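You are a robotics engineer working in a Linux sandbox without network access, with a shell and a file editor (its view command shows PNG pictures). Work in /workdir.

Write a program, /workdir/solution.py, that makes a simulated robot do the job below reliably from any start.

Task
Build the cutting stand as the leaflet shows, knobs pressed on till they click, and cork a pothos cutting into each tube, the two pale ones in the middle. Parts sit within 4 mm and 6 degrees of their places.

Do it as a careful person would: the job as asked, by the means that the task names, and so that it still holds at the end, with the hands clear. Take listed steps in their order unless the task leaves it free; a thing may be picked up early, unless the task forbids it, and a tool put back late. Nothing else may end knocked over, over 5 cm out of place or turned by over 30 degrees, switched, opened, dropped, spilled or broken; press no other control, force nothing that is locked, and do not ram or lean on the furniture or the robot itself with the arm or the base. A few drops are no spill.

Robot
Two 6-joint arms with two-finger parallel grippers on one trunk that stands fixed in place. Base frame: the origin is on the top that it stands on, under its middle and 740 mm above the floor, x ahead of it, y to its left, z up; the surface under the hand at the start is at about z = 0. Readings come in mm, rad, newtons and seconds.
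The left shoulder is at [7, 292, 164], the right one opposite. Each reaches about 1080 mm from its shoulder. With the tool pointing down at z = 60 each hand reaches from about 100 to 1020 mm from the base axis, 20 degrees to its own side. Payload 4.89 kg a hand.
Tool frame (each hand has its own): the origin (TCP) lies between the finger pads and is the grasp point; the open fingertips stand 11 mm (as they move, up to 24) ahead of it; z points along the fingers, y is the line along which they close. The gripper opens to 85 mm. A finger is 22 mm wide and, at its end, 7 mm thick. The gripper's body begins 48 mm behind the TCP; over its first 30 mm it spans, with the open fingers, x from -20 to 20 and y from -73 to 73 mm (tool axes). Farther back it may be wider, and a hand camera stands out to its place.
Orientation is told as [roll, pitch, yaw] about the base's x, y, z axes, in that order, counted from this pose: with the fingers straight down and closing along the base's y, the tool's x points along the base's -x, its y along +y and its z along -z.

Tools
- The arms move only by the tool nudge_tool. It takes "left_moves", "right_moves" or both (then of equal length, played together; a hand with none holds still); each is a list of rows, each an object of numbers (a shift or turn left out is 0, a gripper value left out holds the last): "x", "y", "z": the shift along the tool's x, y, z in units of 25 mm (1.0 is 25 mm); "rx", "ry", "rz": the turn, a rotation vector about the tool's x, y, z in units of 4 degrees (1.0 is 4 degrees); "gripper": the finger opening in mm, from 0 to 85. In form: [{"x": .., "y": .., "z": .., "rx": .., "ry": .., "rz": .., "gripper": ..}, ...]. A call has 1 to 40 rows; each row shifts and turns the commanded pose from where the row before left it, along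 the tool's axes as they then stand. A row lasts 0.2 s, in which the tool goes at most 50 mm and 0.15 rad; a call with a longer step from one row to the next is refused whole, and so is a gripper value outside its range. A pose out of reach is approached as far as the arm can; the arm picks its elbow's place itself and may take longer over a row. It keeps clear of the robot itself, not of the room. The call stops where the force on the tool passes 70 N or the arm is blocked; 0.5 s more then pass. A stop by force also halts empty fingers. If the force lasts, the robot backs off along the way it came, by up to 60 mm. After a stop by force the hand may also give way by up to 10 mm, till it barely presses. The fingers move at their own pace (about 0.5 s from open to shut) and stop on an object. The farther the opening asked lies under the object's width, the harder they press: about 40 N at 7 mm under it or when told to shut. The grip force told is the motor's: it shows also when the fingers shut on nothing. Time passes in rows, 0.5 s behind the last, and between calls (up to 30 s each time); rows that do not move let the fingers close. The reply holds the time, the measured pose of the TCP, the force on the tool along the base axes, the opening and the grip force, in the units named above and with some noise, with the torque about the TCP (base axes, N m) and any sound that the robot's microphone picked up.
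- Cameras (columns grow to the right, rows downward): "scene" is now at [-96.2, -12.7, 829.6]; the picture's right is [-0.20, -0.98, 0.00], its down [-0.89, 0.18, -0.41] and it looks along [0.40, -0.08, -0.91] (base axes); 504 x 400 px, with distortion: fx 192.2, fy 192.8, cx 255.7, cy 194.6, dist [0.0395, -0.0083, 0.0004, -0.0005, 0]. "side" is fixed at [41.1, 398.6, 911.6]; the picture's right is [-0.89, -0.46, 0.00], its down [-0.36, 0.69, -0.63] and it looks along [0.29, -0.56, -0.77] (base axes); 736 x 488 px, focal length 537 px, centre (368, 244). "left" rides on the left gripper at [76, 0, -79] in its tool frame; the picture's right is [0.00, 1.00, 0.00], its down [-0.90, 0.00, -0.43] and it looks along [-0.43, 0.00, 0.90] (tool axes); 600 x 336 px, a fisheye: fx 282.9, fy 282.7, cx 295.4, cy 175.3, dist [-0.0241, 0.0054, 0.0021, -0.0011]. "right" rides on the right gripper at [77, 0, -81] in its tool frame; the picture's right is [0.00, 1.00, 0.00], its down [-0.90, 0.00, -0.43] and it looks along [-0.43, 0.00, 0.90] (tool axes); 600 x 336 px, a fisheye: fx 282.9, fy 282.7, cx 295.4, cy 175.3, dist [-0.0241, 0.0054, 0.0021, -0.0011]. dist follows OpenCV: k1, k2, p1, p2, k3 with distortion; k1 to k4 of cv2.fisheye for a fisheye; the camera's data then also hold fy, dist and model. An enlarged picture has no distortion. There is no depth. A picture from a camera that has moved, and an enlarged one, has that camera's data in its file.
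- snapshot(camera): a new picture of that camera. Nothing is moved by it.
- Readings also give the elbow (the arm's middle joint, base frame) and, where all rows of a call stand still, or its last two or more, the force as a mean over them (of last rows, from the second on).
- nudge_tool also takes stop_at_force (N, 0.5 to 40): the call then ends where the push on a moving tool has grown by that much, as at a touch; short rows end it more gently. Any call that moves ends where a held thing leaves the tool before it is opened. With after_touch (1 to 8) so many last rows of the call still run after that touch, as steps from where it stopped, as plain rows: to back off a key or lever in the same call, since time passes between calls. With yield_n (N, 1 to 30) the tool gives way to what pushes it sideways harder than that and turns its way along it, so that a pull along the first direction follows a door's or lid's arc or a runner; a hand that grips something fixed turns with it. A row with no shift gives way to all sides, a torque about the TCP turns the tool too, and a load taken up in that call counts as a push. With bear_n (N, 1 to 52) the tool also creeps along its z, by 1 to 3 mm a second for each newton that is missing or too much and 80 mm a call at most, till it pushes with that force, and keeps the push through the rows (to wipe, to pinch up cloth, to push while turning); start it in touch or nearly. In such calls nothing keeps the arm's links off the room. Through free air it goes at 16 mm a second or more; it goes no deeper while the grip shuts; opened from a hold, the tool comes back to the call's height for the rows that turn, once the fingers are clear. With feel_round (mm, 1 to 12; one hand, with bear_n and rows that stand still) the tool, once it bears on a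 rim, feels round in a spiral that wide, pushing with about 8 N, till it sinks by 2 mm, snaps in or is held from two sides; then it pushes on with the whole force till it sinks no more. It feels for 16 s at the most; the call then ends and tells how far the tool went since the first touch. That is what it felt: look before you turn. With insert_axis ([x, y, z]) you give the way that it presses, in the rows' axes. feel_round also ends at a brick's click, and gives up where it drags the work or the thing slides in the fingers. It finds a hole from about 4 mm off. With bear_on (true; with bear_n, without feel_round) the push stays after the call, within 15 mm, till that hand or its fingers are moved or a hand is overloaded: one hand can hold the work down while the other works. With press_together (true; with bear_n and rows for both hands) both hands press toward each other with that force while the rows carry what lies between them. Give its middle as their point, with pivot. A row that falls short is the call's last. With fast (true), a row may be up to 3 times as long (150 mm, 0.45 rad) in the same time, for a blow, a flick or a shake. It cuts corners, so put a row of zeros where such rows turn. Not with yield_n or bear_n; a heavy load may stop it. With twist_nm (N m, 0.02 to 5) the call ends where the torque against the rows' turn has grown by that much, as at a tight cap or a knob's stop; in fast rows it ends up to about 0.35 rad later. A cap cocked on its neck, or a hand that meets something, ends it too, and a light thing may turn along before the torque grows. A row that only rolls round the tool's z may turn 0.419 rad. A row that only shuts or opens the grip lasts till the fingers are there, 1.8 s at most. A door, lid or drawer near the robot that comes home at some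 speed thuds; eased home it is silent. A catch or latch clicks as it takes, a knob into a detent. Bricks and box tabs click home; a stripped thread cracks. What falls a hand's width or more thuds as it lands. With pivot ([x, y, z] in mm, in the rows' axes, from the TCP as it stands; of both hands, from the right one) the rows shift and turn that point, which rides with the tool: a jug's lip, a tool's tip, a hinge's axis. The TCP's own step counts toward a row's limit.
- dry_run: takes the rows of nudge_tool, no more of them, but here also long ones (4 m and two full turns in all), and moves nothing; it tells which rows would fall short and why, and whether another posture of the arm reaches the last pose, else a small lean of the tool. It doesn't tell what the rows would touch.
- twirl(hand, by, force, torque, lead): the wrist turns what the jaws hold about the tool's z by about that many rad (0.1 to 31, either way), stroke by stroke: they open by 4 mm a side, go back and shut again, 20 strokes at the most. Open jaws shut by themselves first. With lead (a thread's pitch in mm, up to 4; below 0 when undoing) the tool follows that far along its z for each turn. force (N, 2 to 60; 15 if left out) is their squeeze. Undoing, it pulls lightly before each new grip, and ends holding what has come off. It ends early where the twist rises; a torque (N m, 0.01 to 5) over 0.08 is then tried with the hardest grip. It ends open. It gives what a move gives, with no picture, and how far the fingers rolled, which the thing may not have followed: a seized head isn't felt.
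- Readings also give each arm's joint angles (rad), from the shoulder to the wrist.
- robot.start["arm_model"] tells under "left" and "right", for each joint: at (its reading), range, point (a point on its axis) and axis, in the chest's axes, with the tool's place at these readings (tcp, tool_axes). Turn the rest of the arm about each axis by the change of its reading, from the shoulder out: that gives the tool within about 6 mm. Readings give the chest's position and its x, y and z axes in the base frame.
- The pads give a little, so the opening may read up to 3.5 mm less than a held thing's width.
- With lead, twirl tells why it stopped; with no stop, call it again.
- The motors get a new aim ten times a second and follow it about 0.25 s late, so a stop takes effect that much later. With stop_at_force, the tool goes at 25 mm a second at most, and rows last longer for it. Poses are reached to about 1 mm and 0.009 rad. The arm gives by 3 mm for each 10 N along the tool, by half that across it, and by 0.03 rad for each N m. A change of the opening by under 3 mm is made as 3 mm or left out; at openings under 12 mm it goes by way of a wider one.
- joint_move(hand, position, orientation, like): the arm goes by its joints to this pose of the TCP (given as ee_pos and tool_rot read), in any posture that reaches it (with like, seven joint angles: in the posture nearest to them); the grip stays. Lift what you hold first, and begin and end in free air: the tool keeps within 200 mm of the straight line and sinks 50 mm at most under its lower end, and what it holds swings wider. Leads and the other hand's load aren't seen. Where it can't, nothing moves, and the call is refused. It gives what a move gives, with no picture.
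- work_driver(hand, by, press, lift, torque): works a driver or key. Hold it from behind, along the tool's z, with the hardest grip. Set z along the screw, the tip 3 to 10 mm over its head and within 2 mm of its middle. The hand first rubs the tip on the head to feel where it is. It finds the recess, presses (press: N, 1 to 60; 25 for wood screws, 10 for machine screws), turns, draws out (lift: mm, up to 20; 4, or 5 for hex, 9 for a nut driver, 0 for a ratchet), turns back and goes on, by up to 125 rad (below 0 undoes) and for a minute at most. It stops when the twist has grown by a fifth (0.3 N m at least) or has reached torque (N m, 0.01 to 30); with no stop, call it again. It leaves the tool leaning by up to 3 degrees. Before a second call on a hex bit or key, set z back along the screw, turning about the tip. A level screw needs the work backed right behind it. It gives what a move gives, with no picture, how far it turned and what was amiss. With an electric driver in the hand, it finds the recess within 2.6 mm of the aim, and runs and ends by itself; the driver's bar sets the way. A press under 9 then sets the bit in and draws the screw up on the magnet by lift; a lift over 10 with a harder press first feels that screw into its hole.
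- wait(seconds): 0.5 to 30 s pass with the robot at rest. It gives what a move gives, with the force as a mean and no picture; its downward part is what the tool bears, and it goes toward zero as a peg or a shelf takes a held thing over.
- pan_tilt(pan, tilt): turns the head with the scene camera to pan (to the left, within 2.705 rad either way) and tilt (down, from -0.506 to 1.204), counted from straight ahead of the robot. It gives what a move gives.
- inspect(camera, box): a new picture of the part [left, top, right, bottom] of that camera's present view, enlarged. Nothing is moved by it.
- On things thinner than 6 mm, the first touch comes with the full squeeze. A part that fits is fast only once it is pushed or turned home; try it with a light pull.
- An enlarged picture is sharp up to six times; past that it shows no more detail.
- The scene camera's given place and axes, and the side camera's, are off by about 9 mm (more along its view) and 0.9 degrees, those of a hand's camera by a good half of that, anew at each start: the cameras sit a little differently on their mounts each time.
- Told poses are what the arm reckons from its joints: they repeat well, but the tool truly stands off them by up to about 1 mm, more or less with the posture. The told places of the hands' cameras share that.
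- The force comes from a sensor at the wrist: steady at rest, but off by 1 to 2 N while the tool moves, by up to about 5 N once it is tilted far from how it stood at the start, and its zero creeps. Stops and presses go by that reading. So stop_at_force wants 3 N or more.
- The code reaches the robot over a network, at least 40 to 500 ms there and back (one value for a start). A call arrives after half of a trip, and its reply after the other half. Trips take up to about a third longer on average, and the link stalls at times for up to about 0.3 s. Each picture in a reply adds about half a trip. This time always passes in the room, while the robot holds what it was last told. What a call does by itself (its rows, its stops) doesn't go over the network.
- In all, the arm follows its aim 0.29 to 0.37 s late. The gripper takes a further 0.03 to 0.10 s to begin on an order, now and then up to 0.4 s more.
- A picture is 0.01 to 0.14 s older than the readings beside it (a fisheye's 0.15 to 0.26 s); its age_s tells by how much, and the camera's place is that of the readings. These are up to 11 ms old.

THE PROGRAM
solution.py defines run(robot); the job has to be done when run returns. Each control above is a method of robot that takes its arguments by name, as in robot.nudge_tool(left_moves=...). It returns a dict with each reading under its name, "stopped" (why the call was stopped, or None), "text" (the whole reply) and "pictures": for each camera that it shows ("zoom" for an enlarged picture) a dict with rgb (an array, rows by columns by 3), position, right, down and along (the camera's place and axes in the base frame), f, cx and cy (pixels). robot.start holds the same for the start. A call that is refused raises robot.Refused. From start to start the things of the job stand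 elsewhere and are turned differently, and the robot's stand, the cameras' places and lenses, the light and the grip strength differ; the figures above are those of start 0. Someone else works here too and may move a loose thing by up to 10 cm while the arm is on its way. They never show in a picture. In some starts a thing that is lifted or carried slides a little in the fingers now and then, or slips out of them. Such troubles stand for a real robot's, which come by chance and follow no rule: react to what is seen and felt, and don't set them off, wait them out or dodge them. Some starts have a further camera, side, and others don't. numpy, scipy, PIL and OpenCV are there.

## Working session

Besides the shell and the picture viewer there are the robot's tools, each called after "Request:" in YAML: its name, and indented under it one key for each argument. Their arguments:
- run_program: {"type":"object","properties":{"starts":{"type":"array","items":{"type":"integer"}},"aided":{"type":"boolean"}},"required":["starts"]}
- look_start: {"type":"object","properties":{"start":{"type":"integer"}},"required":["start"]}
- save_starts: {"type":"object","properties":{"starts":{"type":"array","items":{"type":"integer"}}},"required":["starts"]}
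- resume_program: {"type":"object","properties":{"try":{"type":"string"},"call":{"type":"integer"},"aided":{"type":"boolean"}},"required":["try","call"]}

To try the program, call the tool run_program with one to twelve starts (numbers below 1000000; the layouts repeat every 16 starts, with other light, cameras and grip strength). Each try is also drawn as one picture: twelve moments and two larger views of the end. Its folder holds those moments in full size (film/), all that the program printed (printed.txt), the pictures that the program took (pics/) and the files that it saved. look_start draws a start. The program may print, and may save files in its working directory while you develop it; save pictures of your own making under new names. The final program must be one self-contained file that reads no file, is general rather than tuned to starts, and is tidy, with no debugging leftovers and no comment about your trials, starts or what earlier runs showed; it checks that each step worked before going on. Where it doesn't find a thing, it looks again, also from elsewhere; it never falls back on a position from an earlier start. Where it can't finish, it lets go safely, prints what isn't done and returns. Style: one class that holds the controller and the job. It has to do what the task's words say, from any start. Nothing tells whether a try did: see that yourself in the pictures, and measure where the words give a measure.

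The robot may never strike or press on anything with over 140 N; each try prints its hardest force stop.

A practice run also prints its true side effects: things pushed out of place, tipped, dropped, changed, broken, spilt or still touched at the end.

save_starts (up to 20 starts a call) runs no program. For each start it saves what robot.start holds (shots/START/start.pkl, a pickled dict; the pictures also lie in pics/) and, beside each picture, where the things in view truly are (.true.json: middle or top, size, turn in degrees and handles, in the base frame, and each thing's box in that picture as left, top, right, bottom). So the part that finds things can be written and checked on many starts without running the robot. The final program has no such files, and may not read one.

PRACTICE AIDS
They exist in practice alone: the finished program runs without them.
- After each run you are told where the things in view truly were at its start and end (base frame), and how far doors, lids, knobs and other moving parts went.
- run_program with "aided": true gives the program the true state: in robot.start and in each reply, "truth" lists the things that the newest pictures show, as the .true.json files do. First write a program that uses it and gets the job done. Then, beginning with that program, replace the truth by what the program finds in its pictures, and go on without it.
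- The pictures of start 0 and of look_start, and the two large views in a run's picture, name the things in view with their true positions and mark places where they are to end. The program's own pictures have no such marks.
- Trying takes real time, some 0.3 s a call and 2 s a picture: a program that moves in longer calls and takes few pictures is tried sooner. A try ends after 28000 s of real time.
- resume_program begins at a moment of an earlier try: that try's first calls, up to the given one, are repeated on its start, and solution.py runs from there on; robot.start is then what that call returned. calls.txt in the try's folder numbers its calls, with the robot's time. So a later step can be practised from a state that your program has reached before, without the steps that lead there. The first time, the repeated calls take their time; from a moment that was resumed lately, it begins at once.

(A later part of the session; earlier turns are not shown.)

```bash
cd /workdir; cat dev/p4_find.py
```

```text
# ---------------------------------------------------------------- finding things

TABLE = ((-110, 760), (-640, 520))
CELL = 3.0


def ground(area, z=0.0):
    """The points of a level grid over the area, as rows along x by columns along y."""
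    x, y = np.meshgrid(np.arange(*area[0], CELL), np.arange(*area[1], CELL), indexing="ij")
    return np.stack([x, y, z + 0 * x], axis=2)


CELLS = ground(TABLE, 18)[::7, ::7].reshape(-1, 3)


def around(place, radius):
    return (place[0] - radius, place[0] + radius), (place[1] - radius, place[1] + radius)


def unseen_share(views):
    """For each of the top's cells, how likely these views would have missed a thing there."""
    return 0.4 ** sum((sighted(view, CELLS)[1] for view in views), np.zeros(len(CELLS)))


def matches(shape, views, area=TABLE, turns=None, height=0.0, count=1):
    """The poses in which the shape best explains its colour in the views, as (score, pose), best first."""
    found = []
    for rest in shape.rests:
        probe = rest.probe
        extent = np.linalg.norm(probe[:, :2], axis=1).max()
        margin = int(extent / CELL) + 1
        wider = [(low - margin * CELL, high + margin * CELL) for low, high in area]
        maps = {z: tint_at(views, shape.tint, ground(wider, z + height))[0].astype(np.float32) for z in set(probe[:, 2])}
        step = min(np.degrees(5 / extent), 10)
        best, best_turn = -np.ones(next(iter(maps.values())).shape), 0
        for degrees in np.arange(*((0, rest.period) if turns is None else turns), step):
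            cells = np.round(probe[:, :2] @ turn(Z, degrees)[:2, :2].T / CELL).astype(int) + margin
            score = 0
            for z, colour in maps.items():
                level = probe[:, 2] == z
                kernel = np.bincount(cells[level] @ (2 * margin + 1, 1), probe[level, 3], (2 * margin + 1) ** 2)
                score = score + cv2.filter2D(colour, -1, kernel.reshape(2 * margin + 1, -1), borderType=cv2.BORDER_CONSTANT)
            best, best_turn = np.maximum(best, score), np.where(score > best, degrees, best_turn)
        best, best_turn = best[margin:-margin, margin:-margin], best_turn[margin:-margin, margin:-margin]
        peaks = np.argwhere(best == ndimage.maximum_filter(best, 9))
        for i, j in sorted(peaks, key=lambda at: -best[tuple(at)])[:4 * count]:
            T = flat_pose(area[0][0] + CELL * i, area[1][0] + CELL * j, height, best_turn[i, j]) @ rest.pose
            found.append((float(best[i, j]), T))
    return distinct(shape, found)[:count]


def middle_of(shape, T):
    return carry(T, (shape.solids[0].min(0) + shape.solids[0].max(0)) / 2) if hasattr(shape, "solids") else T[:3, 3]


def fit_part(shape, T, views, reaches=(8, 4, 2)):
    """As fit, for a thing that stands on the top; a loose part that doesn't fit so may rest on something else."""
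    T, share = fit(shape, T, views, ON_TOP, reaches, firmness=1.5)
    if 0.1 < share < 0.75 and any(shape is part for part in (UPRIGHT, RAIL, KNOB)):
        raised, better = fit(shape, T, views, FREE[:, :3] if shape is KNOB else FREE, (14, 10, 6, 4, 2.5), firmness=0.5)
        if better > share + 0.15 and carry(raised, np.vstack(shape.solids))[:, 2].min() > -3:
            return raised, better
    return T, share


def locate(shape, views, count=1, heights=(0,), **search):
    """The best fitting poses of the shape, as (share of its edges that agree, pose), best first."""
    found = [T for z in heights for score, T in matches(shape, views, height=z, count=count + 3, **search) if score > 0.12]
    return distinct(shape, [fit_part(shape, T, views, (14, 8, 4, 2.5))[::-1] for T in found])


def distinct(shape, found):
    kept = []
    for score, T in sorted(found, key=lambda match: -match[0]):
        if all(np.linalg.norm(middle_of(shape, T) - middle_of(shape, better)) > 22 for _, better in kept):
            kept.append((score, T))
    return kept


def directions(count):
    """Unit vectors spread evenly over the sphere."""
    z = 1 - (2 * np.arange(count) + 1) / count
    a = np.arange(count) * np.pi * (3 - np.sqrt(5))
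    return np.column_stack([np.sqrt(1 - z * z) * np.cos(a), np.sqrt(1 - z * z) * np.sin(a), z])


def read(volume, corner, spacing, points):
    """The values of a grid of cubes at these points."""
    cells = np.clip(np.round((points - corner) / spacing).astype(int), 0, np.array(volume.shape) - 1)
    return volume[cells[..., 0], cells[..., 1], cells[..., 2]]


def rod_freedom(T):
    return np.column_stack([FREE[:, :3], np.vstack([np.zeros((3, 2)), T[:3, :2]])])


def other_way_up(T, length):
    return T @ pose(length * Z, turn(X, 180))


def bore_seen(T, views):
    """How surely the views show the rim of a knob's bore at T's origin; below zero if they show a plain face."""
    total = 0
    for view in views:
        uv, seen = sighted(view, carry(T, lathe(*((0, r) for r in (3, 3.8, 4.6, 5.4, 7, 7.8)), sides=16)), "brass")
        light = np.log(sample(view.rgb, uv).mean(1) + 10).reshape(6, 16)
        rim = np.median(light[4:].min(0) - light[:4].min(0))
        facing = T[:3, 2] @ unit(T[:3, 3] - view.told[:3, 3])
        if facing > 0.25: log('    bore', round(facing, 2), round(rim, 2), round(seen.mean(), 2))
        total += ramp(facing, 0.25, 0.6) * ramp(seen.mean(), 0.6, 1) * (ramp(rim, 0, 0.24) - 0.5)
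    return total


def fit_knob(T, views):
    """As fit_part, for a knob in any attitude."""
    attitudes = [np.eye(3)] + [turn(Z, yaw) @ turn(Y, 90) for yaw in range(0, 180, 30)]
    fits = [fit_part(KNOB, pose(middle_of(KNOB, T), axes) @ pose(-11.5 * Z), views) for axes in attitudes]
    log('    knob', [round(s, 2) for _, s in fits])
    T, share = max(fits, key=lambda found: found[1] + 0.06 * found[0][2, 2])
    return max((T, other_way_up(T, 23)), key=lambda T: bore_seen(T, views)), share


def roundness(T, view):
    """How much better the tube's rounded bottom than a square end fits the view at T's origin."""
    light = cv2.GaussianBlur(np.log(view.rgb.mean(2) + 10), (0, 0), 0.8)
    shifts, strengths = np.array(list(itertools.product(np.arange(-3, 3.1, 0.5), [0], np.arange(-7, 7.1, 0.5)))), []
    T = pose(T[:3, 3], axes_along(T[:3, 2], np.cross(T[:3, 2], view.told[:3, 2])))
    for shape in (TUBE, SQUARE_END):
        points, normals = outline(shape, T, view, 1.5)
        end = (points - T[:3, 3]) @ T[:3, 2] < 12
        uv, normals = project(view, points[end] + (shifts @ T[:3, :3].T)[:, None])[0], normals[end]
        step = np.abs(sample(light, uv + 1.5 * normals) - sample(light, uv - 1.5 * normals))
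        strengths.append(np.minimum(step / 0.06, 1).mean(1).max() if end.any() else 0)
    log('    roundness', np.round(strengths, 2))
    return strengths[0] - strengths[1]


def fit_tube(T, views):
    """The pose that lays a tube on the views, and how well they agree with it, from 0 to 1."""
    heights = np.arange(-60, 206)
    window = np.r_[np.full(10, -1.5), np.full(10, 2), np.ones(126), np.full(10, 2), np.full(10, -1.5)] / 166
    for reach in (12, 7, 4):
        T, _ = fit(None, T, views, rod_freedom(T), [reach] * 2, tube_marks, 0.3)
        ridges = [glass_ridge(T, view, heights, 1) for view in views]
        along = sum(np.maximum(ridge.max(1), 0) * seen for ridge, _, _, seen in ridges) / (sum(seen for *_, seen in ridges) + 0.7)
        score = np.correlate(along, window)
        T = T @ pose((score.argmax() - 50) * Z)
    return T, float(min(2.2 * score.max(), 1))


def tube_at_rest(T):
    """Sets a tube that nearly stands upright, and one that nearly lies on the top level."""
    middle, axis = middle_of(TUBE, T), T[:3, 2]
    if abs(axis[2]) > 0.99:
        axis = Z
    elif abs(axis[2]) < 0.12 and middle[2] < 17:
        middle[2], axis = 12.5, axis * (1, 1, 0)
    return pose(middle, axes_along(axis)) @ pose(-72.5 * Z)


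def tube_matches(views, area):
    """Poses of a rod of glass with none round it, in any attitude, as (score, pose), best first."""
    wider, spacing = [(low - 80, high + 80) for low, high in area], 2 * CELL
    layers = [tint_at(views, "glass", ground(wider, z)[::2, ::2]) for z in np.arange(0, 290, spacing)]
    glass = ndimage.uniform_filter(np.stack([value ** 2 * count / (count + 1) * (count > 1) for value, count in layers], 2), 2)
    glass -= 0.8 * ndimage.uniform_filter(glass, 9)
    corner, ways, found = np.array([wider[0][0], wider[1][0], 0]) - CELL, directions(1200)[:610], []
    for cell in np.argsort(-glass, axis=None)[:3000:2]:
        middle = corner + spacing * np.array(np.unravel_index(cell, glass.shape))
        way = ways[middle[2] - 72 * ways[:, 2] > -8]
        along = read(glass, corner, spacing, middle + way[:, None] * np.arange(-66, 67, 11)[:, None])
        score = np.sqrt(np.maximum(along, 0)).mean(1)
        if len(way):
            found.append((float(score.max()), pose(middle, axes_along(way[score.argmax()])) @ pose(-72.5 * Z)))
    return distinct(TUBE, found)


def find_tubes(views, area):
    """The tubes in the area, as (agreement, pose), best first."""
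    fits = [fit_tube(T, views) for _, T in tube_matches(views, area)[:24]]
    return distinct(TUBE, [(share, tube_at_rest(T)) for T, share in fits])


def cutting_matches(views, area, top=125):
    """Poses where a cork has a thin green stem on one side and leaves on the other, as (score, pose), best first."""
    wider = [(low - 90, high + 90) for low, high in area]
    levels, corner = np.arange(0, top + 90, CELL), np.array([wider[0][0], wider[1][0], 0])

    def volume(name):
        layers = [tint_at(views, name, ground(wider, z)) for z in levels]
        return np.stack([value ** 2 * count / (count + 0.5) * (count > 1) for value, count in layers], 2).astype(np.float32)

    green, cork = volume("stem"), ndimage.uniform_filter(volume("cork"), 5)
    leafy, thick = ndimage.maximum_filter(ndimage.uniform_filter(green, 3), 7), ndimage.uniform_filter(green, 5)
    thin = ndimage.maximum_filter(np.minimum(green, 2 * (green - thick)), 2)
    likely = (cork > 0.3) & (ndimage.maximum_filter(green, 21) > 0.3)
    likely[1::2] = likely[:, 1::2] = likely[:, :, 1::2] = likely[:, :, :2] = likely[:, :, levels > top] = False
    ways, found = directions(1500), []
    for middle in corner + CELL * np.argwhere(likely):
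        way = ways[middle[2] - 90 * ways[:, 2] > -6]
        stem = read(thin, corner, CELL, middle - way[:, None] * np.arange(24, 86, 6)[:, None]).mean(1)
        leaves = read(leafy, corner, CELL, middle + way[:, None] * np.arange(30, 76, 15)[:, None]).mean(1)
        score = np.maximum(stem, 0) * (0.3 + leaves) * read(cork, corner, CELL, middle[None])
        found.append((float(score.max()), pose(middle - 3 * way[score.argmax()], axes_along(way[score.argmax()]))))
    return distinct(CORK, [match for match in found if match[0] > 0.02])


def leafiness(T, views):
    """How surely there is green where the cutting's leaves should be."""
    rings = np.stack([lathe((z, 0), (z, 7), (z, 14), (z, 21), sides=12) for z in (48, 62)])
    value, count = tint_at(views, "green", carry(T, rings))
    return float(np.mean((value * (count > 0)).max(1))) if count.any() else 0.5


def stem_share(T, views):
    """How much of the stem's line is green in these views."""
    stem = [stem_marks(T, view, 1) for view in views]
    error, weight = np.concatenate([mark_errors(m, T)[0] for m in stem]), np.concatenate([m.weight for m in stem])
    return float((np.sum(weight * (np.abs(error) < 6)) + 1) / (len(weight) + 3))


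def fit_cutting(T, views, firmness=0.0):
    """The pose that lays the cork's outline and the stem on the views, and how well all agrees, from 0 to 1."""
    anchor = T
    for reach in (8, 5, 3, 2):
        T, _ = fit(CORK, T, views, rod_freedom(T), [reach], stem_marks, firmness, anchor)
    inside = tint_at(views, "cork", carry(T, lathe((-6, 5), (4, 9), (12, 9), sides=6)))[0].mean()
    edges = max(fit(CORK, T, views, FIXED, [2])[1], 0)
    return T, float(np.sqrt(stem_share(T, views) * inside * (0.4 + 0.6 * edges) * min(1, 0.1 + 1.2 * leafiness(T, views))))


def fit_stem(T, views):
    """As fit_cutting, by the stem alone, for a cutting whose cork the fingers hide; every view that shows it must agree."""
    T, _ = fit(None, T, views, np.kron(np.eye(2), T[:3, :2]), (14, 10, 6, 4, 2), stem_marks, 3.0)
    shares = sorted(stem_share(T, [view]) for view in views)
    return T, float(np.mean(shares) * shares[len(shares) > 2])


def fit_corked(T, views):
    """As fit_cutting, for a cutting whose cork is in a hole or perched on its rim, with its stem out of sight."""
    fits = [fit(HEAD, shifted(T, height * Z), views, FREE[:, :3], (5, 3, 2), firmness=3.0) for height in (0, 6.5, 13)]
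    log('    heights', [(round(s, 2), round(F[2, 3] - T[2, 3])) for F, s in fits])
    T, edges = max(fits[:1] + [found for found in fits if found[0][2, 3] > T[2, 3] + 5],
                   key=lambda found: found[1] + 0.1 * ramp(found[0][2, 3] - T[2, 3], 5, 9))
    inside = tint_at(views, "cork", carry(T, lathe((5, 7), (11, 7), sides=6)))[0].mean()
    log('    corked', round(edges, 2), round(inside, 2), round(leafiness(T, views), 2))
    return T, float(np.sqrt(inside * (0.3 + 0.7 * max(edges, 0))) * leafiness(T, views))


def fit_standing(T, views):
    """As fit_cutting, for a cutting in a hole of the holder: its cork hardly shows on the pine, but its stem and leaves do."""
    T, _ = fit(HEAD, T, views, np.kron(np.eye(2), T[:3, :2]), (4, 3, 2), stem_marks, 10.0)
    return T, leafiness(T, views) * stem_share(T, views)


def same_cutting(A, B):
    """Whether two poses lean on the same cork or the same stem."""
    off = A[:3, 3] - B[:3, 3] + 6 * (A[:3, 2] - B[:3, 2])
    stem = carry(np.linalg.inv(B) @ A, np.outer((-30, -55, -80), Z))
    astray = np.linalg.norm(stem - np.outer(np.clip(stem[:, 2], -95, 60), Z), axis=1)
    return np.linalg.norm(off * (1, 1, 0.6)) < (19 if angle_between(A[:3, 2], B[:3, 2]) > 35 else 24) or np.median(astray) < 9


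def find_cuttings(views, area, known, holes=(), mouths=()):
    """The cuttings that aren't at the known poses, as (agreement, pose), best first.

    They are sought in the area, in these holes of the holder and in these mouths of tubes.
    """
    kept = [(1, T) for T in known]
    fits = [fit_cutting(T, views)[::-1] for _, T in cutting_matches(views, area)[:32]]
    for fitter, places in ((fit_standing, holes), (fit_corked, [*holes, *mouths])):
        fits += [fitter(T, views)[::-1] for T in places if tint_at(views, "green", carry(T, 50 * Z))[1] > 1]
    for score, T in sorted(fits, key=lambda match: -match[0]):
        if score > 0.4 and not any(same_cutting(T, better) for _, better in kept):
            kept.append((score, T))
    return kept[len(known):]


def shade_of(T, views):
    """Whether the cutting is dark or pale, by the hue of its stem and its leaves."""
    local = np.vstack([np.outer(np.arange(-80, -20, 0.5), Z), lathe((45, 4), (55, 10), (55, 20), (70, 10), sides=12)])
    hues = [[-18.0]]
    for view in views:
        uv, seen = sighted(view, carry(T, local))
        green = seen & (sample(tint(view, "green"), uv) > 0.8)
        hues.append(sample(view.maps["hue"], uv)[green])
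    return "dark" if np.mean(np.concatenate(hues) < -16) > 0.5 else "pale"


def find_walls(views, farthest):
    """The blocks of the walls behind and to the right of the top, from their brown skirting."""
    brown, count = tint_at(views, "skirting", ground(((100, 900), (-850, 500))))

    def first(seen, brown, start, step):
        band = np.sum(brown * seen, 1) > 0.4 * np.maximum(np.sum(seen, 1), 12)
        return start + step * np.argmax(band)

    back = first(count[180:, 110:] > 0, brown[180:, 110:], 640, CELL)
    right = first(count[:150, 110::-1].T > 0, brown[:150, 110::-1].T, -520, -CELL)
    return wall_blocks(min(back, farthest), min(right, -535))
```

```bash
cd /workdir; cat dev/p6_look.py
```

```text
    # ------------------------------------------------------------ what is where

    def add(self, sort, T, shade=None, on=None):
        thing = SimpleNamespace(name=f"{sort} {next(self.numbers)}", sort=sort, kind=KINDS[sort], shade=shade,
                                T=None, on=None, sure=False, tries=0)
        self.things.append(thing)
        self.note(thing, T, on)
        return thing

    def note(self, thing, T, on=None):
        """Keeps where the thing is and what it sits in; what sits in it goes along. T is None while it is held."""
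        for rider in self.things:
            if rider.on is thing and T is not None:
                self.note(rider, T @ np.linalg.inv(thing.T) @ rider.T, thing)
        if T is not None and on is None:
            if thing.sort == "cutting":
                T, on = pose(T[:3, 3], axes_along(T[:3, 2], Z)), self.round_stem(T)
                T[2, 3] = max(T[2, 3], HOLDER_HEIGHT * (on is self.holder))
            for stand, seat in self.seats(thing.sort):
                if T[2, 2] > 0.98 and apart(T, seat)[0] < (9 if thing.sort == "tube" else 3.5):
                    T, on = seat if thing.sort == "tube" else T, stand
        thing.T, thing.on = T, on
        if T is None:
            self.blocks[thing.name] = []
        else:
            self.blocks[thing.name] = cutting_blocks(T) if thing.sort == "cutting" else boxes(thing.kind.shape, T)

    def forget(self, thing, place):
        """Gives the thing up as lost somewhere near this place."""
        log('  FORGET', thing.name, np.round(place))
        self.things = [known for known in self.things if known is not thing]
        self.last_seen[thing.sort] = [np.array(place), *self.last_seen[thing.sort][:2]]
        self.lost.append(thing.sort)
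        del self.blocks[thing.name]

    def all_of(self, *sorts):
        return [thing for thing in self.things if thing.sort in sorts]

    def unfitted(self, sort, shade=None):
        """The known things of this sort and shade that aren't part of the stand yet."""
        return [thing for thing in self.all_of(sort) if thing.on is not self.plinth and shade in (None, thing.shade)]

    def holder_holes(self):
        return [self.holder.T @ pose((x, 0, HOLDER_HEIGHT)) for x in HOLDER_HOLES]

    def round_stem(self, T):
        """The holder or the tube in which the stem of a cutting at this pose stands, or None."""
        mouths = [(self.holder, hole) for hole in self.holder_holes()]
        mouths += [(tube, tube.T @ pose(145 * Z)) for tube in self.all_of("tube") if tube.on]
        stem = carry(T, np.outer(np.arange(-85, 5, 5), Z))
        return next((stand for stand, mouth in mouths
                     if T[2, 2] > 0.4 and np.linalg.norm(stem - mouth[:3, 3], axis=1).min() < 14), None)

    def seats(self, sort):
        """Where a thing of this sort can sit in the plinth or the rack, as (the stand, the pose)."""
        return ([(self.plinth, self.plinth.T @ seat) for step, seat, _ in STEPS if step == sort]
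                + [(self.rack, self.rack.T @ pose((x, 0, 6))) for x in RACK_HOLES if sort == "tube"])

    # ------------------------------------------------------------ looking

    def screens(self, without=(), leaves=False):
        """The blocks that hide what lies behind them."""
        return [b for name, blocks in self.blocks.items() if name not in without
                and name.split()[0] not in ("top", "unseen", "walls", "guard", "tube")
                for b in (blocks[:-1] if name.startswith("cutting") and not leaves else blocks)]

    def shoot(self, hand, without=()):
        """A picture from a hand's camera, as a view in which the robot and the known things hide what they cover."""
        picture = self.robot.inspect(camera=hand, box=ZOOM)["pictures"]["zoom"]
        hidden = []
        for side in HANDS:
            centres, radii = arm_balls(arm_rods(self.arms[side], arm_at(self.arms[side], self.joints(side)[None])[1]))
            opening = min(self.width(side), 85)
            balls = np.vstack([pad_balls(opening), hand_balls(opening)[7 * (side == hand):]])
            hidden += [np.column_stack([centres[0], radii + 12])[:-4 if side == hand else None],
                       np.column_stack([carry(self.tool(side), balls[:, :3]), balls[:, 3] + 2])]
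        view = make_view(picture, self.eye[hand], hidden)
        veil(view, self.screens(without))
        return view

    def tool_for_view(self, hand, target, distance, yaw, lean=0.0, heading=0.0):
        """The tool pose from which the camera looks at the target, leaning by that much from straight down."""
        axes = turn(Z, heading) @ turn(Y, lean) @ turn(Z, yaw - heading) @ np.column_stack([Y, X, -Z])
        return pose(np.asarray(target, float) - distance * axes[:, 2], axes) @ np.linalg.inv(self.mount[hand])

    def viewpoints(self, hand, points, distance, without):
        """Tool poses with a view of the points: the poses, the directions of view and how good each view is."""
        target, arm = points.mean(0), self.arms[hand]
        slants = [(0, 0), *itertools.product((22, 42, 60, 76), range(0, 360, 30))]
        options = np.array([(far, yaw, *slant) for far in (0, 70, 160) for yaw in range(0, 360, 45) for slant in slants])
        poses = np.stack([self.tool_for_view(hand, target, distance + far, *rest) for far, *rest in options])
        free = self.room_at(hand, poses, np.vstack([pad_balls(85), hand_balls(85)]), self.obstacles_for(hand)) > 25
        poses, options = poses[free], options[free]
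        eyes, Q = (poses @ self.mount[hand])[:, :3, 3], joints_for(arm, poses)[0]
        centres, radii = arm_balls(arm_rods(arm, arm_at(arm, Q)[1])[:4])
        screens = self.screens(without, True) + self.arm_blocks(other(hand), self.rest[other(hand)])[:7]
        seen = np.zeros(len(poses))
        if len(self.load[other(hand)]):
            screens += ball_blocks(self.tool(other(hand)), hand_balls(self.width(other(hand)))[::2], 2)
        for point in points:
            seen += (hits(point, eyes - point, screens) > 1) & (rod_gap(centres, radii, eyes, point + 0 * eyes, 10) > 0)
        return poses, unit(target - eyes), seen / len(points) - options[:, 0] / 900 - (options[:, 2] / 130) ** 2

    def look(self, hand, points, count, distance=200, without=(), views=(), axis=0 * Z):
        """Adds views of the points, from well spread places, up to count; the other hand helps where this one can't.

        The views of a thin thing with this axis are across it, and spread round it.
        """
        views, across = list(views), np.eye(3) - np.outer(axis, axis)
        for side in (hand, other(hand)):
            if len(views) >= count or len(self.load[side]) or side != hand and len(views) > 1:
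                continue
            poses, ways, merit = self.viewpoints(side, points, distance, without)
            Q, merit = joints_for(self.arms[side], poses)[0], merit - 0.7 * (ways @ axis) ** 2
            for _ in range(count + 10):
                if len(views) == count or not np.any(merit > 0):
                    break
                spreads = [90 - np.abs(angle_between(ways @ across, view.told[:3, 2] @ across) - 90) for view in views]
                spread = np.min([*spreads, np.full(len(ways), 60)], 0)
                best = np.argmax(merit + spread / 70 - 0.06 * np.abs(Q - self.joints(side)).max(1) - 9 * (merit <= 0))
                if self.travel(side, poses[best], 85, tries=12):
                    views.append(self.shoot(side, without))
                    merit[angle_between(ways, ways[best]) < 12] = 0
                else:
                    merit[np.abs(Q - Q[best]).max(1) < 0.5] = 0
        return views

    def look_at(self, hand, thing, count, views=()):
        """Adds close views of the thing, up to count."""
        distance = 300 if np.ptp(thing.kind.balls[:, 0]) > 150 else 190
        axis = thing.T[:3, 2] * (thing.sort in ("cutting", "tube"))
        return self.look(hand, self.marks_of(thing), count, distance, [thing.name], views, axis)

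    # ------------------------------------------------------------ finding

    def survey(self):
        """Looks over the whole top with both hands, sets their cameras right and notes all that they show."""
        stations = {"right": ((230, -330, 520, 30), (460, -330, 520, 0), (200, -90, 520, 40), (450, -70, 520, 0),
                              (300, -20, 400, -75), (300, -20, 380, 90)),
                    "left": ((430, 100, 520, 0), (400, 320, 520, 0), (170, 220, 520, -40), (300, 20, 400, 75),
                             (300, 20, 380, -90))}
        seen = {hand: [] for hand in HANDS}
        for hand in HANDS[::-1]:
            for x, y, distance, yaw in stations[hand]:
                if any(self.travel(hand, self.tool_for_view(hand, (x, y, 0), distance, yaw + by), 85) for by in (0, 30, -30, 90)):
                    seen[hand].append(self.shoot(hand))
                if seen["right"] and len(self.blocks["unseen"]) < 3:
                    self.blocks["unseen"].append(block(matches(HOLDER, seen["right"])[0][1], (165, 45, 205)))
                    log('  holder first', fmt(self.blocks["unseen"][-1][0]))
        views = seen["left"] + seen["right"]
        boards = [(shape, matches(shape, views)[0][1]) for shape in (PLINTH, RAIL)]
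        for hand in HANDS:
            boards = list(zip((PLINTH, RAIL), calibrate(self.eye[hand], seen[hand], boards)))
        leaflet = matches(LEAFLET, views, ((380, 680), (-300, 250)), turns=(-15, 15))[0][1]
        self.blocks["leaflet"] = leaflet_blocks(leaflet)
        score, second = matches(LEAFLET, views, ((380, 680), (leaflet[1, 3] + 420, 800)), turns=(-9, 9))[0]
        if score > 0.2:
            self.blocks["other kit"] = other_kit_blocks(second)
        self.holder, self.rack = (self.add(sort, locate(KINDS[sort].shape, views)[0][1]) for sort in ("holder", "rack"))
        self.plinth = self.add("plinth", boards[0][1])
        for _, hole in self.seats("tube")[4:]:
            self.add("tube", hole)
        for view in views:
            veil(view, self.screens())
        self.blocks["walls"] = find_walls(views, leaflet[0, 3] + 205)
        rail = self.add("rail", boards[1][1])
        self.blocks["unseen"] = [block(pose((330, -100, 0)), (400, 570, 70)), block(self.holder.T, (160, 50, 205))]
        for hand in HANDS[::-1]:
            seen[hand] += self.look(hand, self.marks_of(self.plinth), 4, 250, [self.plinth.name, rail.name])
            own = [view for view in seen[hand] if view.eye is self.eye[hand]]
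            self.note(self.plinth, calibrate(self.eye[hand], own, boards, (3, 2, 2))[0])
            if hand == "right":
                seen[hand] += self.look(hand, carry(self.holder.T, brick((-130, 0, 130), (-45, 45), [25])), 4, 340)
        views = seen["left"] + seen["right"]
        for sort in ("upright", "knob", "cutting"):
            self.discover(sort, views, TABLE, heights=[0])
        del self.blocks["unseen"][0]
        save_views(views, 'survey')
        for view in views:
            veil(view, self.screens())
        self.unseen = unseen_share(views)

    def discover(self, sort, views, area, heights=(0, 28)):
        """Notes the things of this sort that the views show in the area and that aren't known yet."""
        kind = KINDS[sort]
        if sort == "cutting":
            known = [thing.T for thing in self.all_of(sort) if thing.T is not None]
            mouths = [seat for _, seat in self.seats(sort) if self.fitted("rail", STEPS[2][1])]
            found = find_cuttings(views, area, known, self.holder_holes(), mouths)
        else:
            found = find_tubes(views, area) if sort == "tube" else locate(kind.shape, views, kind.count, heights, area=area)
        log('  discover', sort, [(round(s, 2), fmt(T)) for s, T in found[:5]])
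        for share, T in found:
            shade = shade_of(T, views) if sort == "cutting" else None
            solid = self.obstacles(["unseen", *(cutting.name for cutting in self.all_of("cutting"))])
            apart_from_all = sort == "cutting" or gap(middle_of(kind.shape, T)[None, None], np.zeros(1), solid) > 2
            missing = sum(thing.shade == shade for thing in self.all_of(sort)) < (2 if shade else kind.count)
            if share > (0.25 if sort == "knob" else 0.5) and apart_from_all and missing:
                self.add(sort, T, shade).sure = share > 0.75

    def search(self, sort, enough, looks=14):
        """Looks near the last place of such a thing, and where the top was seen least, till there is enough."""
        low = self.obstacles(["top", "unseen", *(thing.name for thing in self.all_of("cutting"))])
        need = self.unseen + 0.01 + sum(100 * np.exp(-np.linalg.norm(CELLS - place, axis=1) / 120)
                                        for place in self.last_seen[sort])
        need *= gap(CELLS[:, None] - np.outer((0, 16), Z), np.zeros(2), low) > 5
        near, views, height = np.linalg.norm(CELLS - CELLS[:, None], axis=2) < 75, [], 190 if sort == "tube" else 75
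        for _ in range(looks):
            if enough():
                break
            patch = np.flatnonzero(near[np.argmax(near @ need)])
            points = CELLS[patch[np.argsort(-need[patch])[:16:2]]]
            log('  search', sort, np.round(points.mean(0)))
            before, middles = self.blocks["unseen"], (points.mean(0), *self.last_seen[sort])
            self.blocks["unseen"] = before + [block(pose(middle * (1, 1, 0)), (200, 200, height)) for middle in middles]
            new = self.look(nearer_hand(points[0]), points + (height - 75) * Z / 3, 3 + (sort == "tube"), 225 + height)
            self.blocks["unseen"] = before
            need *= unseen_share(new)
            need[patch] *= 0.1
            views = views[-9:] + new
            if new:
                self.discover(sort, views, around(points.mean(0), 200))
        return enough()

    def recover(self):
        """Looks for the things that were given up as lost."""
        while self.lost:
            sort = self.lost.pop()
            self.search(sort, lambda: len(self.all_of(sort)) == KINDS[sort].count, 6)

    def marks_of(self, thing):
        """Points of the thing that a view should show."""
        if thing.sort == "cutting":
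            return carry(thing.T, np.outer((-70, -35, 4, 8, 12), Z))
        corners = np.vstack(thing.kind.shape.solids)
        return carry(thing.T, np.linspace(corners.min(0), corners.max(0), 7)[1:-1])

    def refit(self, thing, views):
        """The thing's pose by these views, and how well they agree with it; after a poor fit it is sought close by."""
        shape, place = thing.kind.shape, thing.T[:3, 3]
        others = [known.T for known in self.all_of(thing.sort) if known is not thing and known.T is not None]
        if thing.sort == "knob":
            return fit_knob(thing.T, views)
        if thing.sort == "tube":
            T, share = fit_tube(thing.T, views)
            return tube_at_rest(T), share
        if thing.sort == "cutting":
            T, share = fit_cutting(thing.T, views, firmness=2.0)
            found = [fit_corked(pose(place), views)[::-1]] if thing.on and thing.T[2, 2] > 0.97 else []
            if thing.on is self.holder:
                found.append(fit_standing(min(self.holder_holes(), key=lambda hole: apart(hole, thing.T)[0]), views)[::-1])
            if max([(share, T), *found], key=lambda match: match[0])[0] < 0.7:
                found += find_cuttings(views, around(place, 60), others)
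        else:
            T, share = fit_part(shape, thing.T, views)
            turns = None if shape is UPRIGHT else yaw_of(thing.T) + np.array([-80, 80])
            found = locate(shape, views, 2, area=around(place, 120), turns=turns) if share < 0.85 else []
            found = [(score - 0.1, F) for score, F in found if all(len(distinct(shape, [(1, F), (1, O)])) > 1 for O in others)]
        return max([(share, T), *found], key=lambda match: match[0])[::-1]

    def examine(self, hand, thing):
        """Looks closely at the thing, unless that was just done, and notes where it is. Returns whether it is there."""
        if thing is self.examined:
            return True
        self.examined = thing
        if thing.on is self.rack:
            self.follow(hand, thing.on)
            return True
        views = self.look_at(hand, thing, 2 if thing.sort in ("upright", "rail") else 3)
        if len(views) < 2:
            return True
        T, share = self.refit(thing, views)
        log('  examine', thing.name, fmt(T), round(share, 2), np.round(apart(T, thing.T), 1))
        if share < (0.35 if thing.sort == "knob" else 0.45):
            self.forget(thing, thing.T[:3, 3])
            if thing.on is self.holder:
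                self.follow(hand, self.holder)
            self.discover(thing.sort, views, around(T[:3, 3], 120))
            return False
        self.note(thing, T)
        thing.shade, thing.sure = thing.shade and shade_of(T, views), True
        if thing.sort == "cutting" and len(self.all_of("knob")) < 2:
            self.discover("knob", views, around(T[:3, 3], 80))
        if thing.sort == "knob" and abs(T[2, 2]) < 0.5:
            views = self.look(hand, self.marks_of(thing), 3, 170, [thing.name], axis=np.cross(Z, T[:3, 2])) + views
            self.note(thing, fit_knob(T, views)[0])
        if thing.sort == "tube" and T[2, 2] < 0.9:
            self.tell_ends(hand, thing)
        return True

    def tell_ends(self, hand, tube):
        """Looks closely at both ends of a fallen tube, to note which is its bottom."""
        def rounded(T):
            views = self.look(hand, carry(T, np.outer((-5, 0, 10), Z)), 1, 170, [tube.name], axis=2 * T[:3, 2])
            save_views(views, f'end{self.robot.n}'); log('  END', self.robot.n, np.round(T[:3].ravel(), 4).tolist())
            return sum(roundness(T, view) for view in views)

        self.note(tube, max((tube.T, other_way_up(tube.T, 145)), key=rounded))

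    def follow(self, hand, stand):
        """Looks whether the plinth, the rack or the holder is where it was, and finds it anew if it isn't."""
        views = self.look_at(hand, stand, 2)
        T, share = self.refit(stand, views) if views else (stand.T, 1)
        log('  follow', stand.name, fmt(T), round(share, 2), np.round(apart(T, stand.T), 1))
        if share < 0.5:
            without = [thing.name for thing in self.things if stand is thing or stand is thing.on]
            T, share = self.refit(stand, views + self.look(hand, self.marks_of(stand), 3, 480, without))
            log('  found', stand.name, fmt(T), round(share, 2), np.round(apart(T, stand.T), 1))
        self.note(stand, T)
```

```bash
cd /workdir; sed -n 1,330p dev/p7_job.py
```

```text
    # ------------------------------------------------------------ planning

    def ease(self, hand, poses, way, without, spare=0.0):
        """How well the open hand comes to each pose along its fingers, up to 2; far below zero if it doesn't."""
        pads, body = np.vstack([pad_balls(way.opening), pad_balls(way.width)]), hand_balls(way.opening)
        blocks, top = self.obstacles_for(hand, [*without, "top"]), self.blocks["top"]
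        alive, room = np.flatnonzero(gap(placed_balls(poses, pads), pads[:, 3], top) > 1), np.full(len(poses), -9.0)
        tips = rest = np.full(len(alive), 1e3)
        for back in (0, 22, APPROACH):
            T = poses[alive] @ pose(-back * Z)
            tips = np.minimum(tips, gap(placed_balls(T, pads), pads[:, 3], blocks))
            rest = np.minimum(rest, self.room_at(hand, T, body, blocks + top))
            free = (tips > 0.5 + spare / 2) & (rest > 1.5 + spare)
            alive, tips, rest = alive[free], tips[free], rest[free]
        stretch = 1 - ramp(joints_for(self.arms[hand], poses[alive])[0][:, 2], 0.3, 0.9)
        room[alive] = np.minimum(tips, 6) / 6 + np.minimum(rest, 24) / 24 - stretch
        for side, failed in self.failures:
            room -= (side == hand) * np.exp(-np.linalg.norm((poses - failed)[:, :3] * (3, 3, 3, 0.05), axis=(1, 2)))
        return room

    def put_ease(self, hand, thing, held, way, places, height, spare=0.0):
        """The tool poses that let the held thing down to these places from this height, and the ease of each."""
        puts = places @ np.linalg.inv(held)
        without = [thing.name] + [tube.name for tube in self.all_of("tube") if tube.on is self.plinth
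                                  and np.linalg.norm(tube.T[:2, 3] - places[0, :2, 3]) < 5]
        room = self.ease(hand, puts, way, without, spare)
        free = np.flatnonzero(room > -5)
        over = self.room_at(hand, shifted(puts[free], height * Z), hand_balls(way.width), self.obstacles_for(hand, without))
        room[free[over < 3 + spare]] = -9
        return puts, room

    def seat_ease(self, hand, thing, way, seat):
        """How well the hand, holding the thing in this way, sets it into the seat."""
        places, height = self.plinth.T @ seat @ thing.kind.rolls, thing.kind.entry + HOVER
        return self.put_ease(hand, thing, np.linalg.inv(way.poses[0]), way, places, height, 1.5)[1].max() if way.seats else -9

    def take_ease(self, hand, thing, way, places):
        """How well the hand takes the thing from each of these places, by the steepest pose of this way."""
        takes = places[:, None] @ way.poses
        return self.ease(hand, takes[np.arange(len(places)), takes[:, :, 2, 2].argmin(1)], way, [thing.name])

    def outlook(self, thing, places):
        """How well the thing could later be taken from each of these places, by a grasp that serves to seat it."""
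        seats = [seat for sort, seat, shade in STEPS if (sort, shade) == (thing.sort, thing.shade)]
        seat, best = min(seats, key=lambda seat: self.fitted(thing.sort, seat) is not None), np.full(len(places), -4.0)
        rest, self.rest = self.rest, dict(FOLDED)
        self.blocks["stand"] = [block(self.plinth.T @ pose(70 * Z), (175, 23, 70))] * (thing.sort == "cutting")
        for hand in HANDS:
            ways = [(self.seat_ease(hand, thing, way, seat) - way.cost, way)
                    for way in thing.kind.grasps if way.seats and way.cost < 1.25]
            for score, way in sorted(ways, key=lambda pair: -pair[0])[:None if thing.sort in ("knob", "tube") else 4]:
                best = np.maximum(best, score + self.take_ease(hand, thing, way, places))
        self.rest, self.blocks["stand"] = rest, []
        return best

    def openness(self, thing, places):
        """How easy the thing would be to take at each of these places; where it couldn't be, how much room is round it."""
        blocks = self.obstacles([thing.name, "top"]) + [b for hand in HANDS for b in self.arm_blocks(hand, self.rest[hand])]
        room = gap(placed_balls(places, thing.kind.balls[[0]] if thing.sort == "cutting" else thing.kind.balls).mean(1)[:, None]
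                   + COLUMN[:, :3], COLUMN[:, 3], blocks)
        narrow = [way for way in thing.kind.grasps if way.opening < way.width + 10]
        scores = [self.take_ease(hand, thing, way, places) - way.cost for hand in HANDS for way in narrow[2::3]]
        return np.minimum(room, 20) / 25 + np.maximum(np.max(scores, 0), -2)

    def best_takes(self, thing, frame, ways, hands, without):
        """For each hand and each of the ways, told in this frame, of taking the thing: the best tool pose, if any."""
        options = []
        for hand, way in itertools.product(hands, ways):
            takes = frame @ way.poses
            scores = self.ease(hand, takes, way, without) - way.cost - 0.3 * (1 + takes[:, 2, 2])
            if thing.sort == "cutting" and without:
                balls = np.vstack([pad_balls(way.opening), hand_balls(way.opening)])
                scores += np.minimum(gap(placed_balls(takes, balls), balls[:, 3], self.blocks[thing.name][-1:]), 0) / 20
            take = takes[scores.argmax()]
            options.append(SimpleNamespace(hand=hand, way=way, score=scores.max(), take=take, held=np.linalg.inv(take) @ thing.T,
                                           rest=dict(self.rest)))
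        return [option for option in options if option.score > -4]

    def passes(self, thing, option, shifts):
        """Whether the hand can move from the option's pose through these shifts."""
        balls = np.vstack([pad_balls(option.way.width), hand_balls(option.way.width)])
        riders = [rider.name for rider in self.things if rider.on is thing]
        blocks = self.obstacles_for(option.hand, [thing.name, "top", *riders])
        return self.room_at(option.hand, track(option.take, shifts), balls, blocks).min() > 0

    def brushing(self, thing, poses):
        """How much the thing would brush its neighbours on its way through these poses."""
        riders = [rider.name for rider in self.things if rider.on is thing]
        at = placed_balls(poses, thing.kind.balls).reshape(-1, 1, 3)
        room = gap(at, np.zeros(1), self.obstacles([thing.name, "top", *riders])).reshape(len(poses), -1)
        depth = np.maximum(thing.kind.balls[:, 3] - room, 0)
        return np.maximum(depth - depth[0], 0).max(0).sum() / 15

    def way_out(self, thing, option):
        """Shifts that lift the thing from among its neighbours or out of its hole, and what they cost."""
        if thing.on:
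            ways = [[(60 if thing.on is self.rack else thing.kind.entry + 18) * thing.T[:3, 2]]]
        else:
            slides = [far * aside + 3 * Z for far in (25, 55, 95) for aside in level_ways(thing.T, 45)]
            ways = [[60 * Z]] + [[slide, slide + 60 * Z] for slide in slides]
        best = (None, 9.0)
        for shifts in ways:
            if best[1] > 0.2 and self.passes(thing, option, shifts):
                cost = 0 if thing.on else self.brushing(thing, track(thing.T, shifts))
                best = min(best, (shifts, cost + (len(shifts) - 1) * np.linalg.norm(shifts[0]) / 150), key=lambda way: way[1])
        return best

    def best_rest(self, thing, planner, enough):
        """The planner's best plan for the thing, with the other arm at rest in one posture or, if that isn't enough, another."""
        best = None
        for self.rest in self.rests_for(thing.T[:3, 3]):
            best = max(filter(None, (best, planner())), key=lambda plan: plan.score, default=None)
            if best and best.score > enough:
                break
        return best

    def plan(self, thing, seat=None, hands=HANDS):
        """The best grasp by which a hand takes the thing and, if a seat is given, sets it there; None if there is none."""
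        return self.best_rest(thing, lambda: self.best_grasp(thing, seat, hands), 0.5)

    def best_grasp(self, thing, seat, hands):
        options = self.best_takes(thing, thing.T, thing.kind.grasps, hands, [thing.name])
        for option in options * (seat is not None):
            option.score += self.seat_ease(option.hand, thing, option.way, seat)
        options = sorted((option for option in options if option.score > -4), key=lambda option: -option.score)[:6]
        for option in options:
            option.lift, cost = self.way_out(thing, option)
            option.score -= cost
        return max((option for option in options if option.lift), key=lambda option: option.score, default=None)

    def best_push(self, thing):
        """The best push by shut fingers that takes the thing toward the open; None if there is none."""
        if thing.sort == "cutting":
            levers = carry(thing.T, np.array([(8, 65), (25, 65), (-22, 65), (-45, 65), (75, -30)])[..., None] * Z)
        else:
            levers = [(aim, None) for aim in self.marks_of(thing)[1:4]]
        tries = [(aim, way, far, pushed(thing.T, aim, pivot, far * way))
                 for (aim, pivot), way, far in itertools.product(levers, level_ways(thing.T, 30), (25, 50, 80))
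                 if thing.sort != "cutting" or unit(thing.T[:3, 3] - aim) @ way > -0.3
                 or abs((aim - thing.T[:3, 3]) @ thing.T[:3, 2]) < 10]
        gains = self.openness(thing, np.stack([path[-1] for *_, path in tries]))
        gains -= [far / 100 + 0.5 * self.brushing(thing, path) for _, _, far, path in tries]
        best, takes = SimpleNamespace(score=-9, hand=None), {}
        for gain, (aim, way, far, path) in sorted(zip(gains, tries), key=lambda pair: -pair[0]):
            if gain + 1 > best.score and (key := (*aim, *way)) not in takes:
                takes[key] = self.best_takes(thing, pose(aim, axes_along(Z, way)), [PUSHES], HANDS, [])
            for option in takes[key] if gain + 1 > best.score else ():
                slide = (far + (aim - carry(option.take, fingertip(PUSHES.width) * Z)) @ way - 18) * way
                if gain + option.score > best.score and self.passes(thing, option, [slide]):
                    best = SimpleNamespace(**{**vars(option), "score": gain + option.score, "lift": [slide], "end": path[-1]})
        return best if best.hand else None

    def plan_shove(self, slides):
        """The best grasp for sliding the holder by one of these shifts, each given with its gain; None if there is none."""
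        holder, best = self.holder, SimpleNamespace(score=-np.inf, hand=None)
        options = self.best_takes(holder, holder.T, holder.kind.grasps, HANDS, [holder.name])
        for gain, slide in slides:
            gain -= self.brushing(holder, track(holder.T, [slide])) / 2
            for option in options:
                if gain + option.score > best.score and self.passes(holder, option, [slide]):
                    best = SimpleNamespace(**{**vars(option), "score": gain + option.score, "lift": [slide]})
        return best if best.hand else None

    def helpful_slides(self, thing):
        """The shifts of the holder that would leave more room to take the thing, as (gain, shift)."""
        holder, home, slides = self.holder, self.holder.T, []
        solid = self.obstacles([holder.name, "top", *(cutting.name for cutting in self.all_of("cutting"))])
        for slide in [0 * X] + [home[:3, :3] @ (far * aside) for far in (35, 65, 100, 140) for aside in level_ways(home, 30)]:
            swept = placed_balls(track(home, [slide])[1:], holder.kind.balls)
            if not slides or gap(swept, holder.kind.balls[:, 3], solid).min() > 4:
                self.note(holder, shifted(home, slide))
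                slides.append((self.openness(thing, thing.T[None])[0] - np.linalg.norm(slide) / 100, slide))
        self.note(holder, home)
        return [(gain, slide) for gain, slide in slides if gain > slides[0][0] + 0.7]

    def free_spots(self, thing, near):
        """Level poses on the top at which the thing could rest clear of all else, the best first, and how good they are."""
        spots = ground(((120, 620), (-470, 330)))[::10, ::10].reshape(-1, 3)
        spots = np.stack([flat_pose(*spot, yaw) for spot in spots for yaw in range(0, 360, 45)])
        blocks = self.obstacles([thing.name, "top"]) + [block(self.plinth.T, (200, 60, 100))]
        blocks += [rod(arm.base * (1, 1, 0), arm.base, 170) for arm in self.arms.values()]
        balls, places = thing.kind.balls[::len(thing.kind.balls) // 12 + 1], spots @ thing.kind.rests[0]
        room = gap(placed_balls(places, balls), balls[:, 3], blocks)
        room = np.minimum(room, 50) + 0.5 * np.minimum(gap(places[:, None, :3, 3], np.zeros(1), blocks), 100) - 1e3 * (room < 8)
        waiting = [b for sort in ("upright", "rail", "knob", "cutting")
                   for part in self.unfitted(sort) for b in self.blocks[part.name]]
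        merit = room / 40 + np.minimum(gap(placed_balls(places, balls), balls[:, 3], waiting), 60) / 15
        merit -= np.linalg.norm(places[:, :3, 3] - near, axis=1) / 500
        order = np.argsort(-merit)[:min(400, np.sum(merit > -5))]
        return spots[order], merit[order]

    # ------------------------------------------------------------ taking and setting down

    def in_place(self, thing, view):
        """Whether a last view from just before the grasp still shows the thing where it was."""
        if thing.sort == "cutting":
            body = carry(thing.T, np.outer(np.linspace(3 if thing.on else -80, 14, 32), Z))
            colour = np.maximum(*(tint_at([view], name, body)[0] for name in ("cork", "stem")))
            share = np.mean(colour[sighted(view, body)[1]].tolist() + [1])
        else:
            subject = thing.on if thing.sort == "tube" else thing
            share = abs(fit(subject.kind.shape, subject.T, [view], ON_TOP, (3, 2), firmness=30.0)[1]) if subject else 1
        log('  in place', round(share, 2))
        return share > (0.3 if thing.sort in ("knob", "holder") or thing.tries > 3 else 0.6)

    def reach_for(self, thing, plan):
        """Brings the open fingers round the thing. Returns whether they got there without meeting anything."""
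        hand, self.rest, self.examined = plan.hand, plan.rest, None
        log('  reach', thing.name, hand, 'w', plan.way.width, plan.way.opening, 'tilt', round(angle_between(plan.held[:3, 2], -Z)), fmt(plan.take), 'score', round(plan.score, 2), np.round(plan.lift[0]))
        thing.tries += 1
        self.failures.append((hand, plan.take))
        if not self.travel(hand, plan.take @ pose(-APPROACH * Z), plan.way.opening):
            log('  no way to the grasp')
            return False
        if not self.in_place(thing, self.shoot(hand, [thing.name, *([thing.on.name] if thing.on else [])])):
            return False
        met = self.slide(hand, plan.take, 25, stop_at_force=5 if thing.sort == "cutting" else 10)
        if "leant on" in self.state["text"]:
            self.bumps[hand].append(joints_for(self.arms[hand], plan.take[None])[0][0])
        elif not met:
            return True
        self.release(hand, plan.way.opening)
        return False

    def pick(self, thing, plan):
        """Takes the thing by the planned grasp and lifts it. Returns whether the hand holds it."""
        hand, way = plan.hand, plan.way
        if not self.reach_for(thing, plan):
            return False
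        reached = self.tool(hand)
        for under in thing.kind.closing:
            self.grip(hand, way.width - under)
            if thing.sort == "cutting" and self.squeezes(hand):
                self.settle(hand)
                if self.state[hand + "_finger_force"] > 1.4:
                    break
        if not self.holds(hand) or abs(self.width(hand) - way.width + 1) > (9 if thing.sort == "cutting" else 4):
            log('  grasp failed')
            self.release(hand, way.opening)
            if thing.sort == "tube" and thing.tries > 1:
                self.forget(thing, thing.T[:3, 3])
            return False
        self.failures.pop()
        tool = self.tool(hand) if apart(self.tool(hand), reached)[0] < 3 else reached
        off = twist_between(plan.held, np.linalg.inv(tool) @ thing.T)
        self.note_hold(hand, thing, twisted(plan.held, off * (1, 0, 1, 0, 1, 0)))
        origin = thing.T
        self.note(thing, None)
        for shift in plan.lift:
            self.slide(hand, shifted(plan.take, shift), 70)
            if not self.still_held(hand, thing, origin):
                return False
        return True

    def shove(self, slides):
        """Slides the holder by the best of these shifts, or first clears its way. Returns whether either was tried."""
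        plan, holder = self.plan_shove(slides), self.holder
        log('SHOVE', len(slides), plan and round(plan.score, 2), plan and np.round(plan.lift[0]))
        if plan is None:
            return False
        ahead = self.cuttings_near([b for T in track(holder.T, plan.lift)[1::2] for b in boxes(HOLDER, T)], -3)
        ahead = [cutting for cutting in ahead if cutting.tries < 2 and (take := self.plan(cutting)) and take.score > 0]
        if ahead:
            self.move_aside(ahead)
            return True
        if not self.reach_for(holder, plan):
            self.follow(plan.hand, holder)
            return True
        before = holder.T
        self.grip(plan.hand, plan.way.width - holder.kind.closing[0])
        if self.holds(plan.hand):
            self.failures.pop()
            self.slide(plan.hand, shifted(plan.take, plan.lift[0]), 25, stop_at_force=10)
            self.note(holder, shifted(before, (self.tool(plan.hand) - plan.take)[:3, 3] * (1, 1, 0)))
        self.release(plan.hand, plan.way.opening)
        self.follow(plan.hand, holder)
        self.holder_shift += (holder.T - before)[:3, 3]
        return True

    def push(self, thing):
        """Pushes a thing that can't be taken toward the open."""
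        plan = self.best_rest(thing, lambda: self.best_push(thing), 0.5)
        log('RAKE', thing.name, plan and round(plan.score, 2), plan and np.round(plan.lift[0]), plan and np.round(carry(np.linalg.inv(thing.T) @ plan.take, 24 * Z)))
        if plan is None:
            thing.tries += 2
            if thing.tries > 5:
                self.forget(thing, thing.T[:3, 3])
        elif self.reach_for(thing, plan):
            self.slide(plan.hand, shifted(plan.take, plan.lift[0]), 20, stop_at_force=4)
            share = apart(self.tool(plan.hand), plan.take)[0] / np.linalg.norm(plan.lift[0])
            self.note(thing, between(thing.T, plan.end, [share])[0])
            self.release(plan.hand, plan.way.opening)

    def note_hold(self, hand, thing, held):
        thing.held = held
        self.load[hand] = np.column_stack([carry(held, thing.kind.balls[:, :3]), thing.kind.balls[:, 3]])

    def still_held(self, hand, thing, origin=None):
        """Whether the thing is still in the fingers; if not, it is taken to be back at its origin, or lost below them."""
        if len(self.load[hand]) and not self.holds(hand):
            if origin is None:
                self.forget(thing, self.tool(hand)[:3, 3] * (1, 1, 0))
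            else:
                log('  SLIP', thing.name)
                self.note(thing, origin)
            self.load[hand], above = np.zeros((0, 4)), shifted(self.aim[hand], 50 * Z)
            if self.room_at(hand, above[None], hand_balls(self.width(hand)), self.obstacles_for(hand)) > 5:
                self.slide(hand, above, 80)
        return len(self.load[hand]) > 0

    def bring(self, hand, thing, goal):
        """Carries the held thing till the tool is at the goal. Returns whether it got there, still holding it."""
        arrived = self.travel(hand, goal)
        if not arrived: log('  not brought', self.state['stopped'], np.round(apart(goal, self.tool(hand))))
        return self.still_held(hand, thing) and arrived

    def release(self, hand, opening):
        """Opens the fingers and draws them back."""
        self.grip(hand, opening)
        self.load[hand] = np.zeros((0, 4))
        self.slide(hand, self.aim[hand] @ pose(-APPROACH * Z), 80)

    def see_hold(self, hand, thing, own):
        """Lets the other hand look at the held thing from the side, and notes how it sits in the fingers.

        Returns by how much that moves its lower end; None if the views don't tell.
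        """
        rest, tool, before = self.rest[hand], self.tool(hand), thing.held
        self.rest[hand], thing.T = self.joints(hand), tool @ before
```

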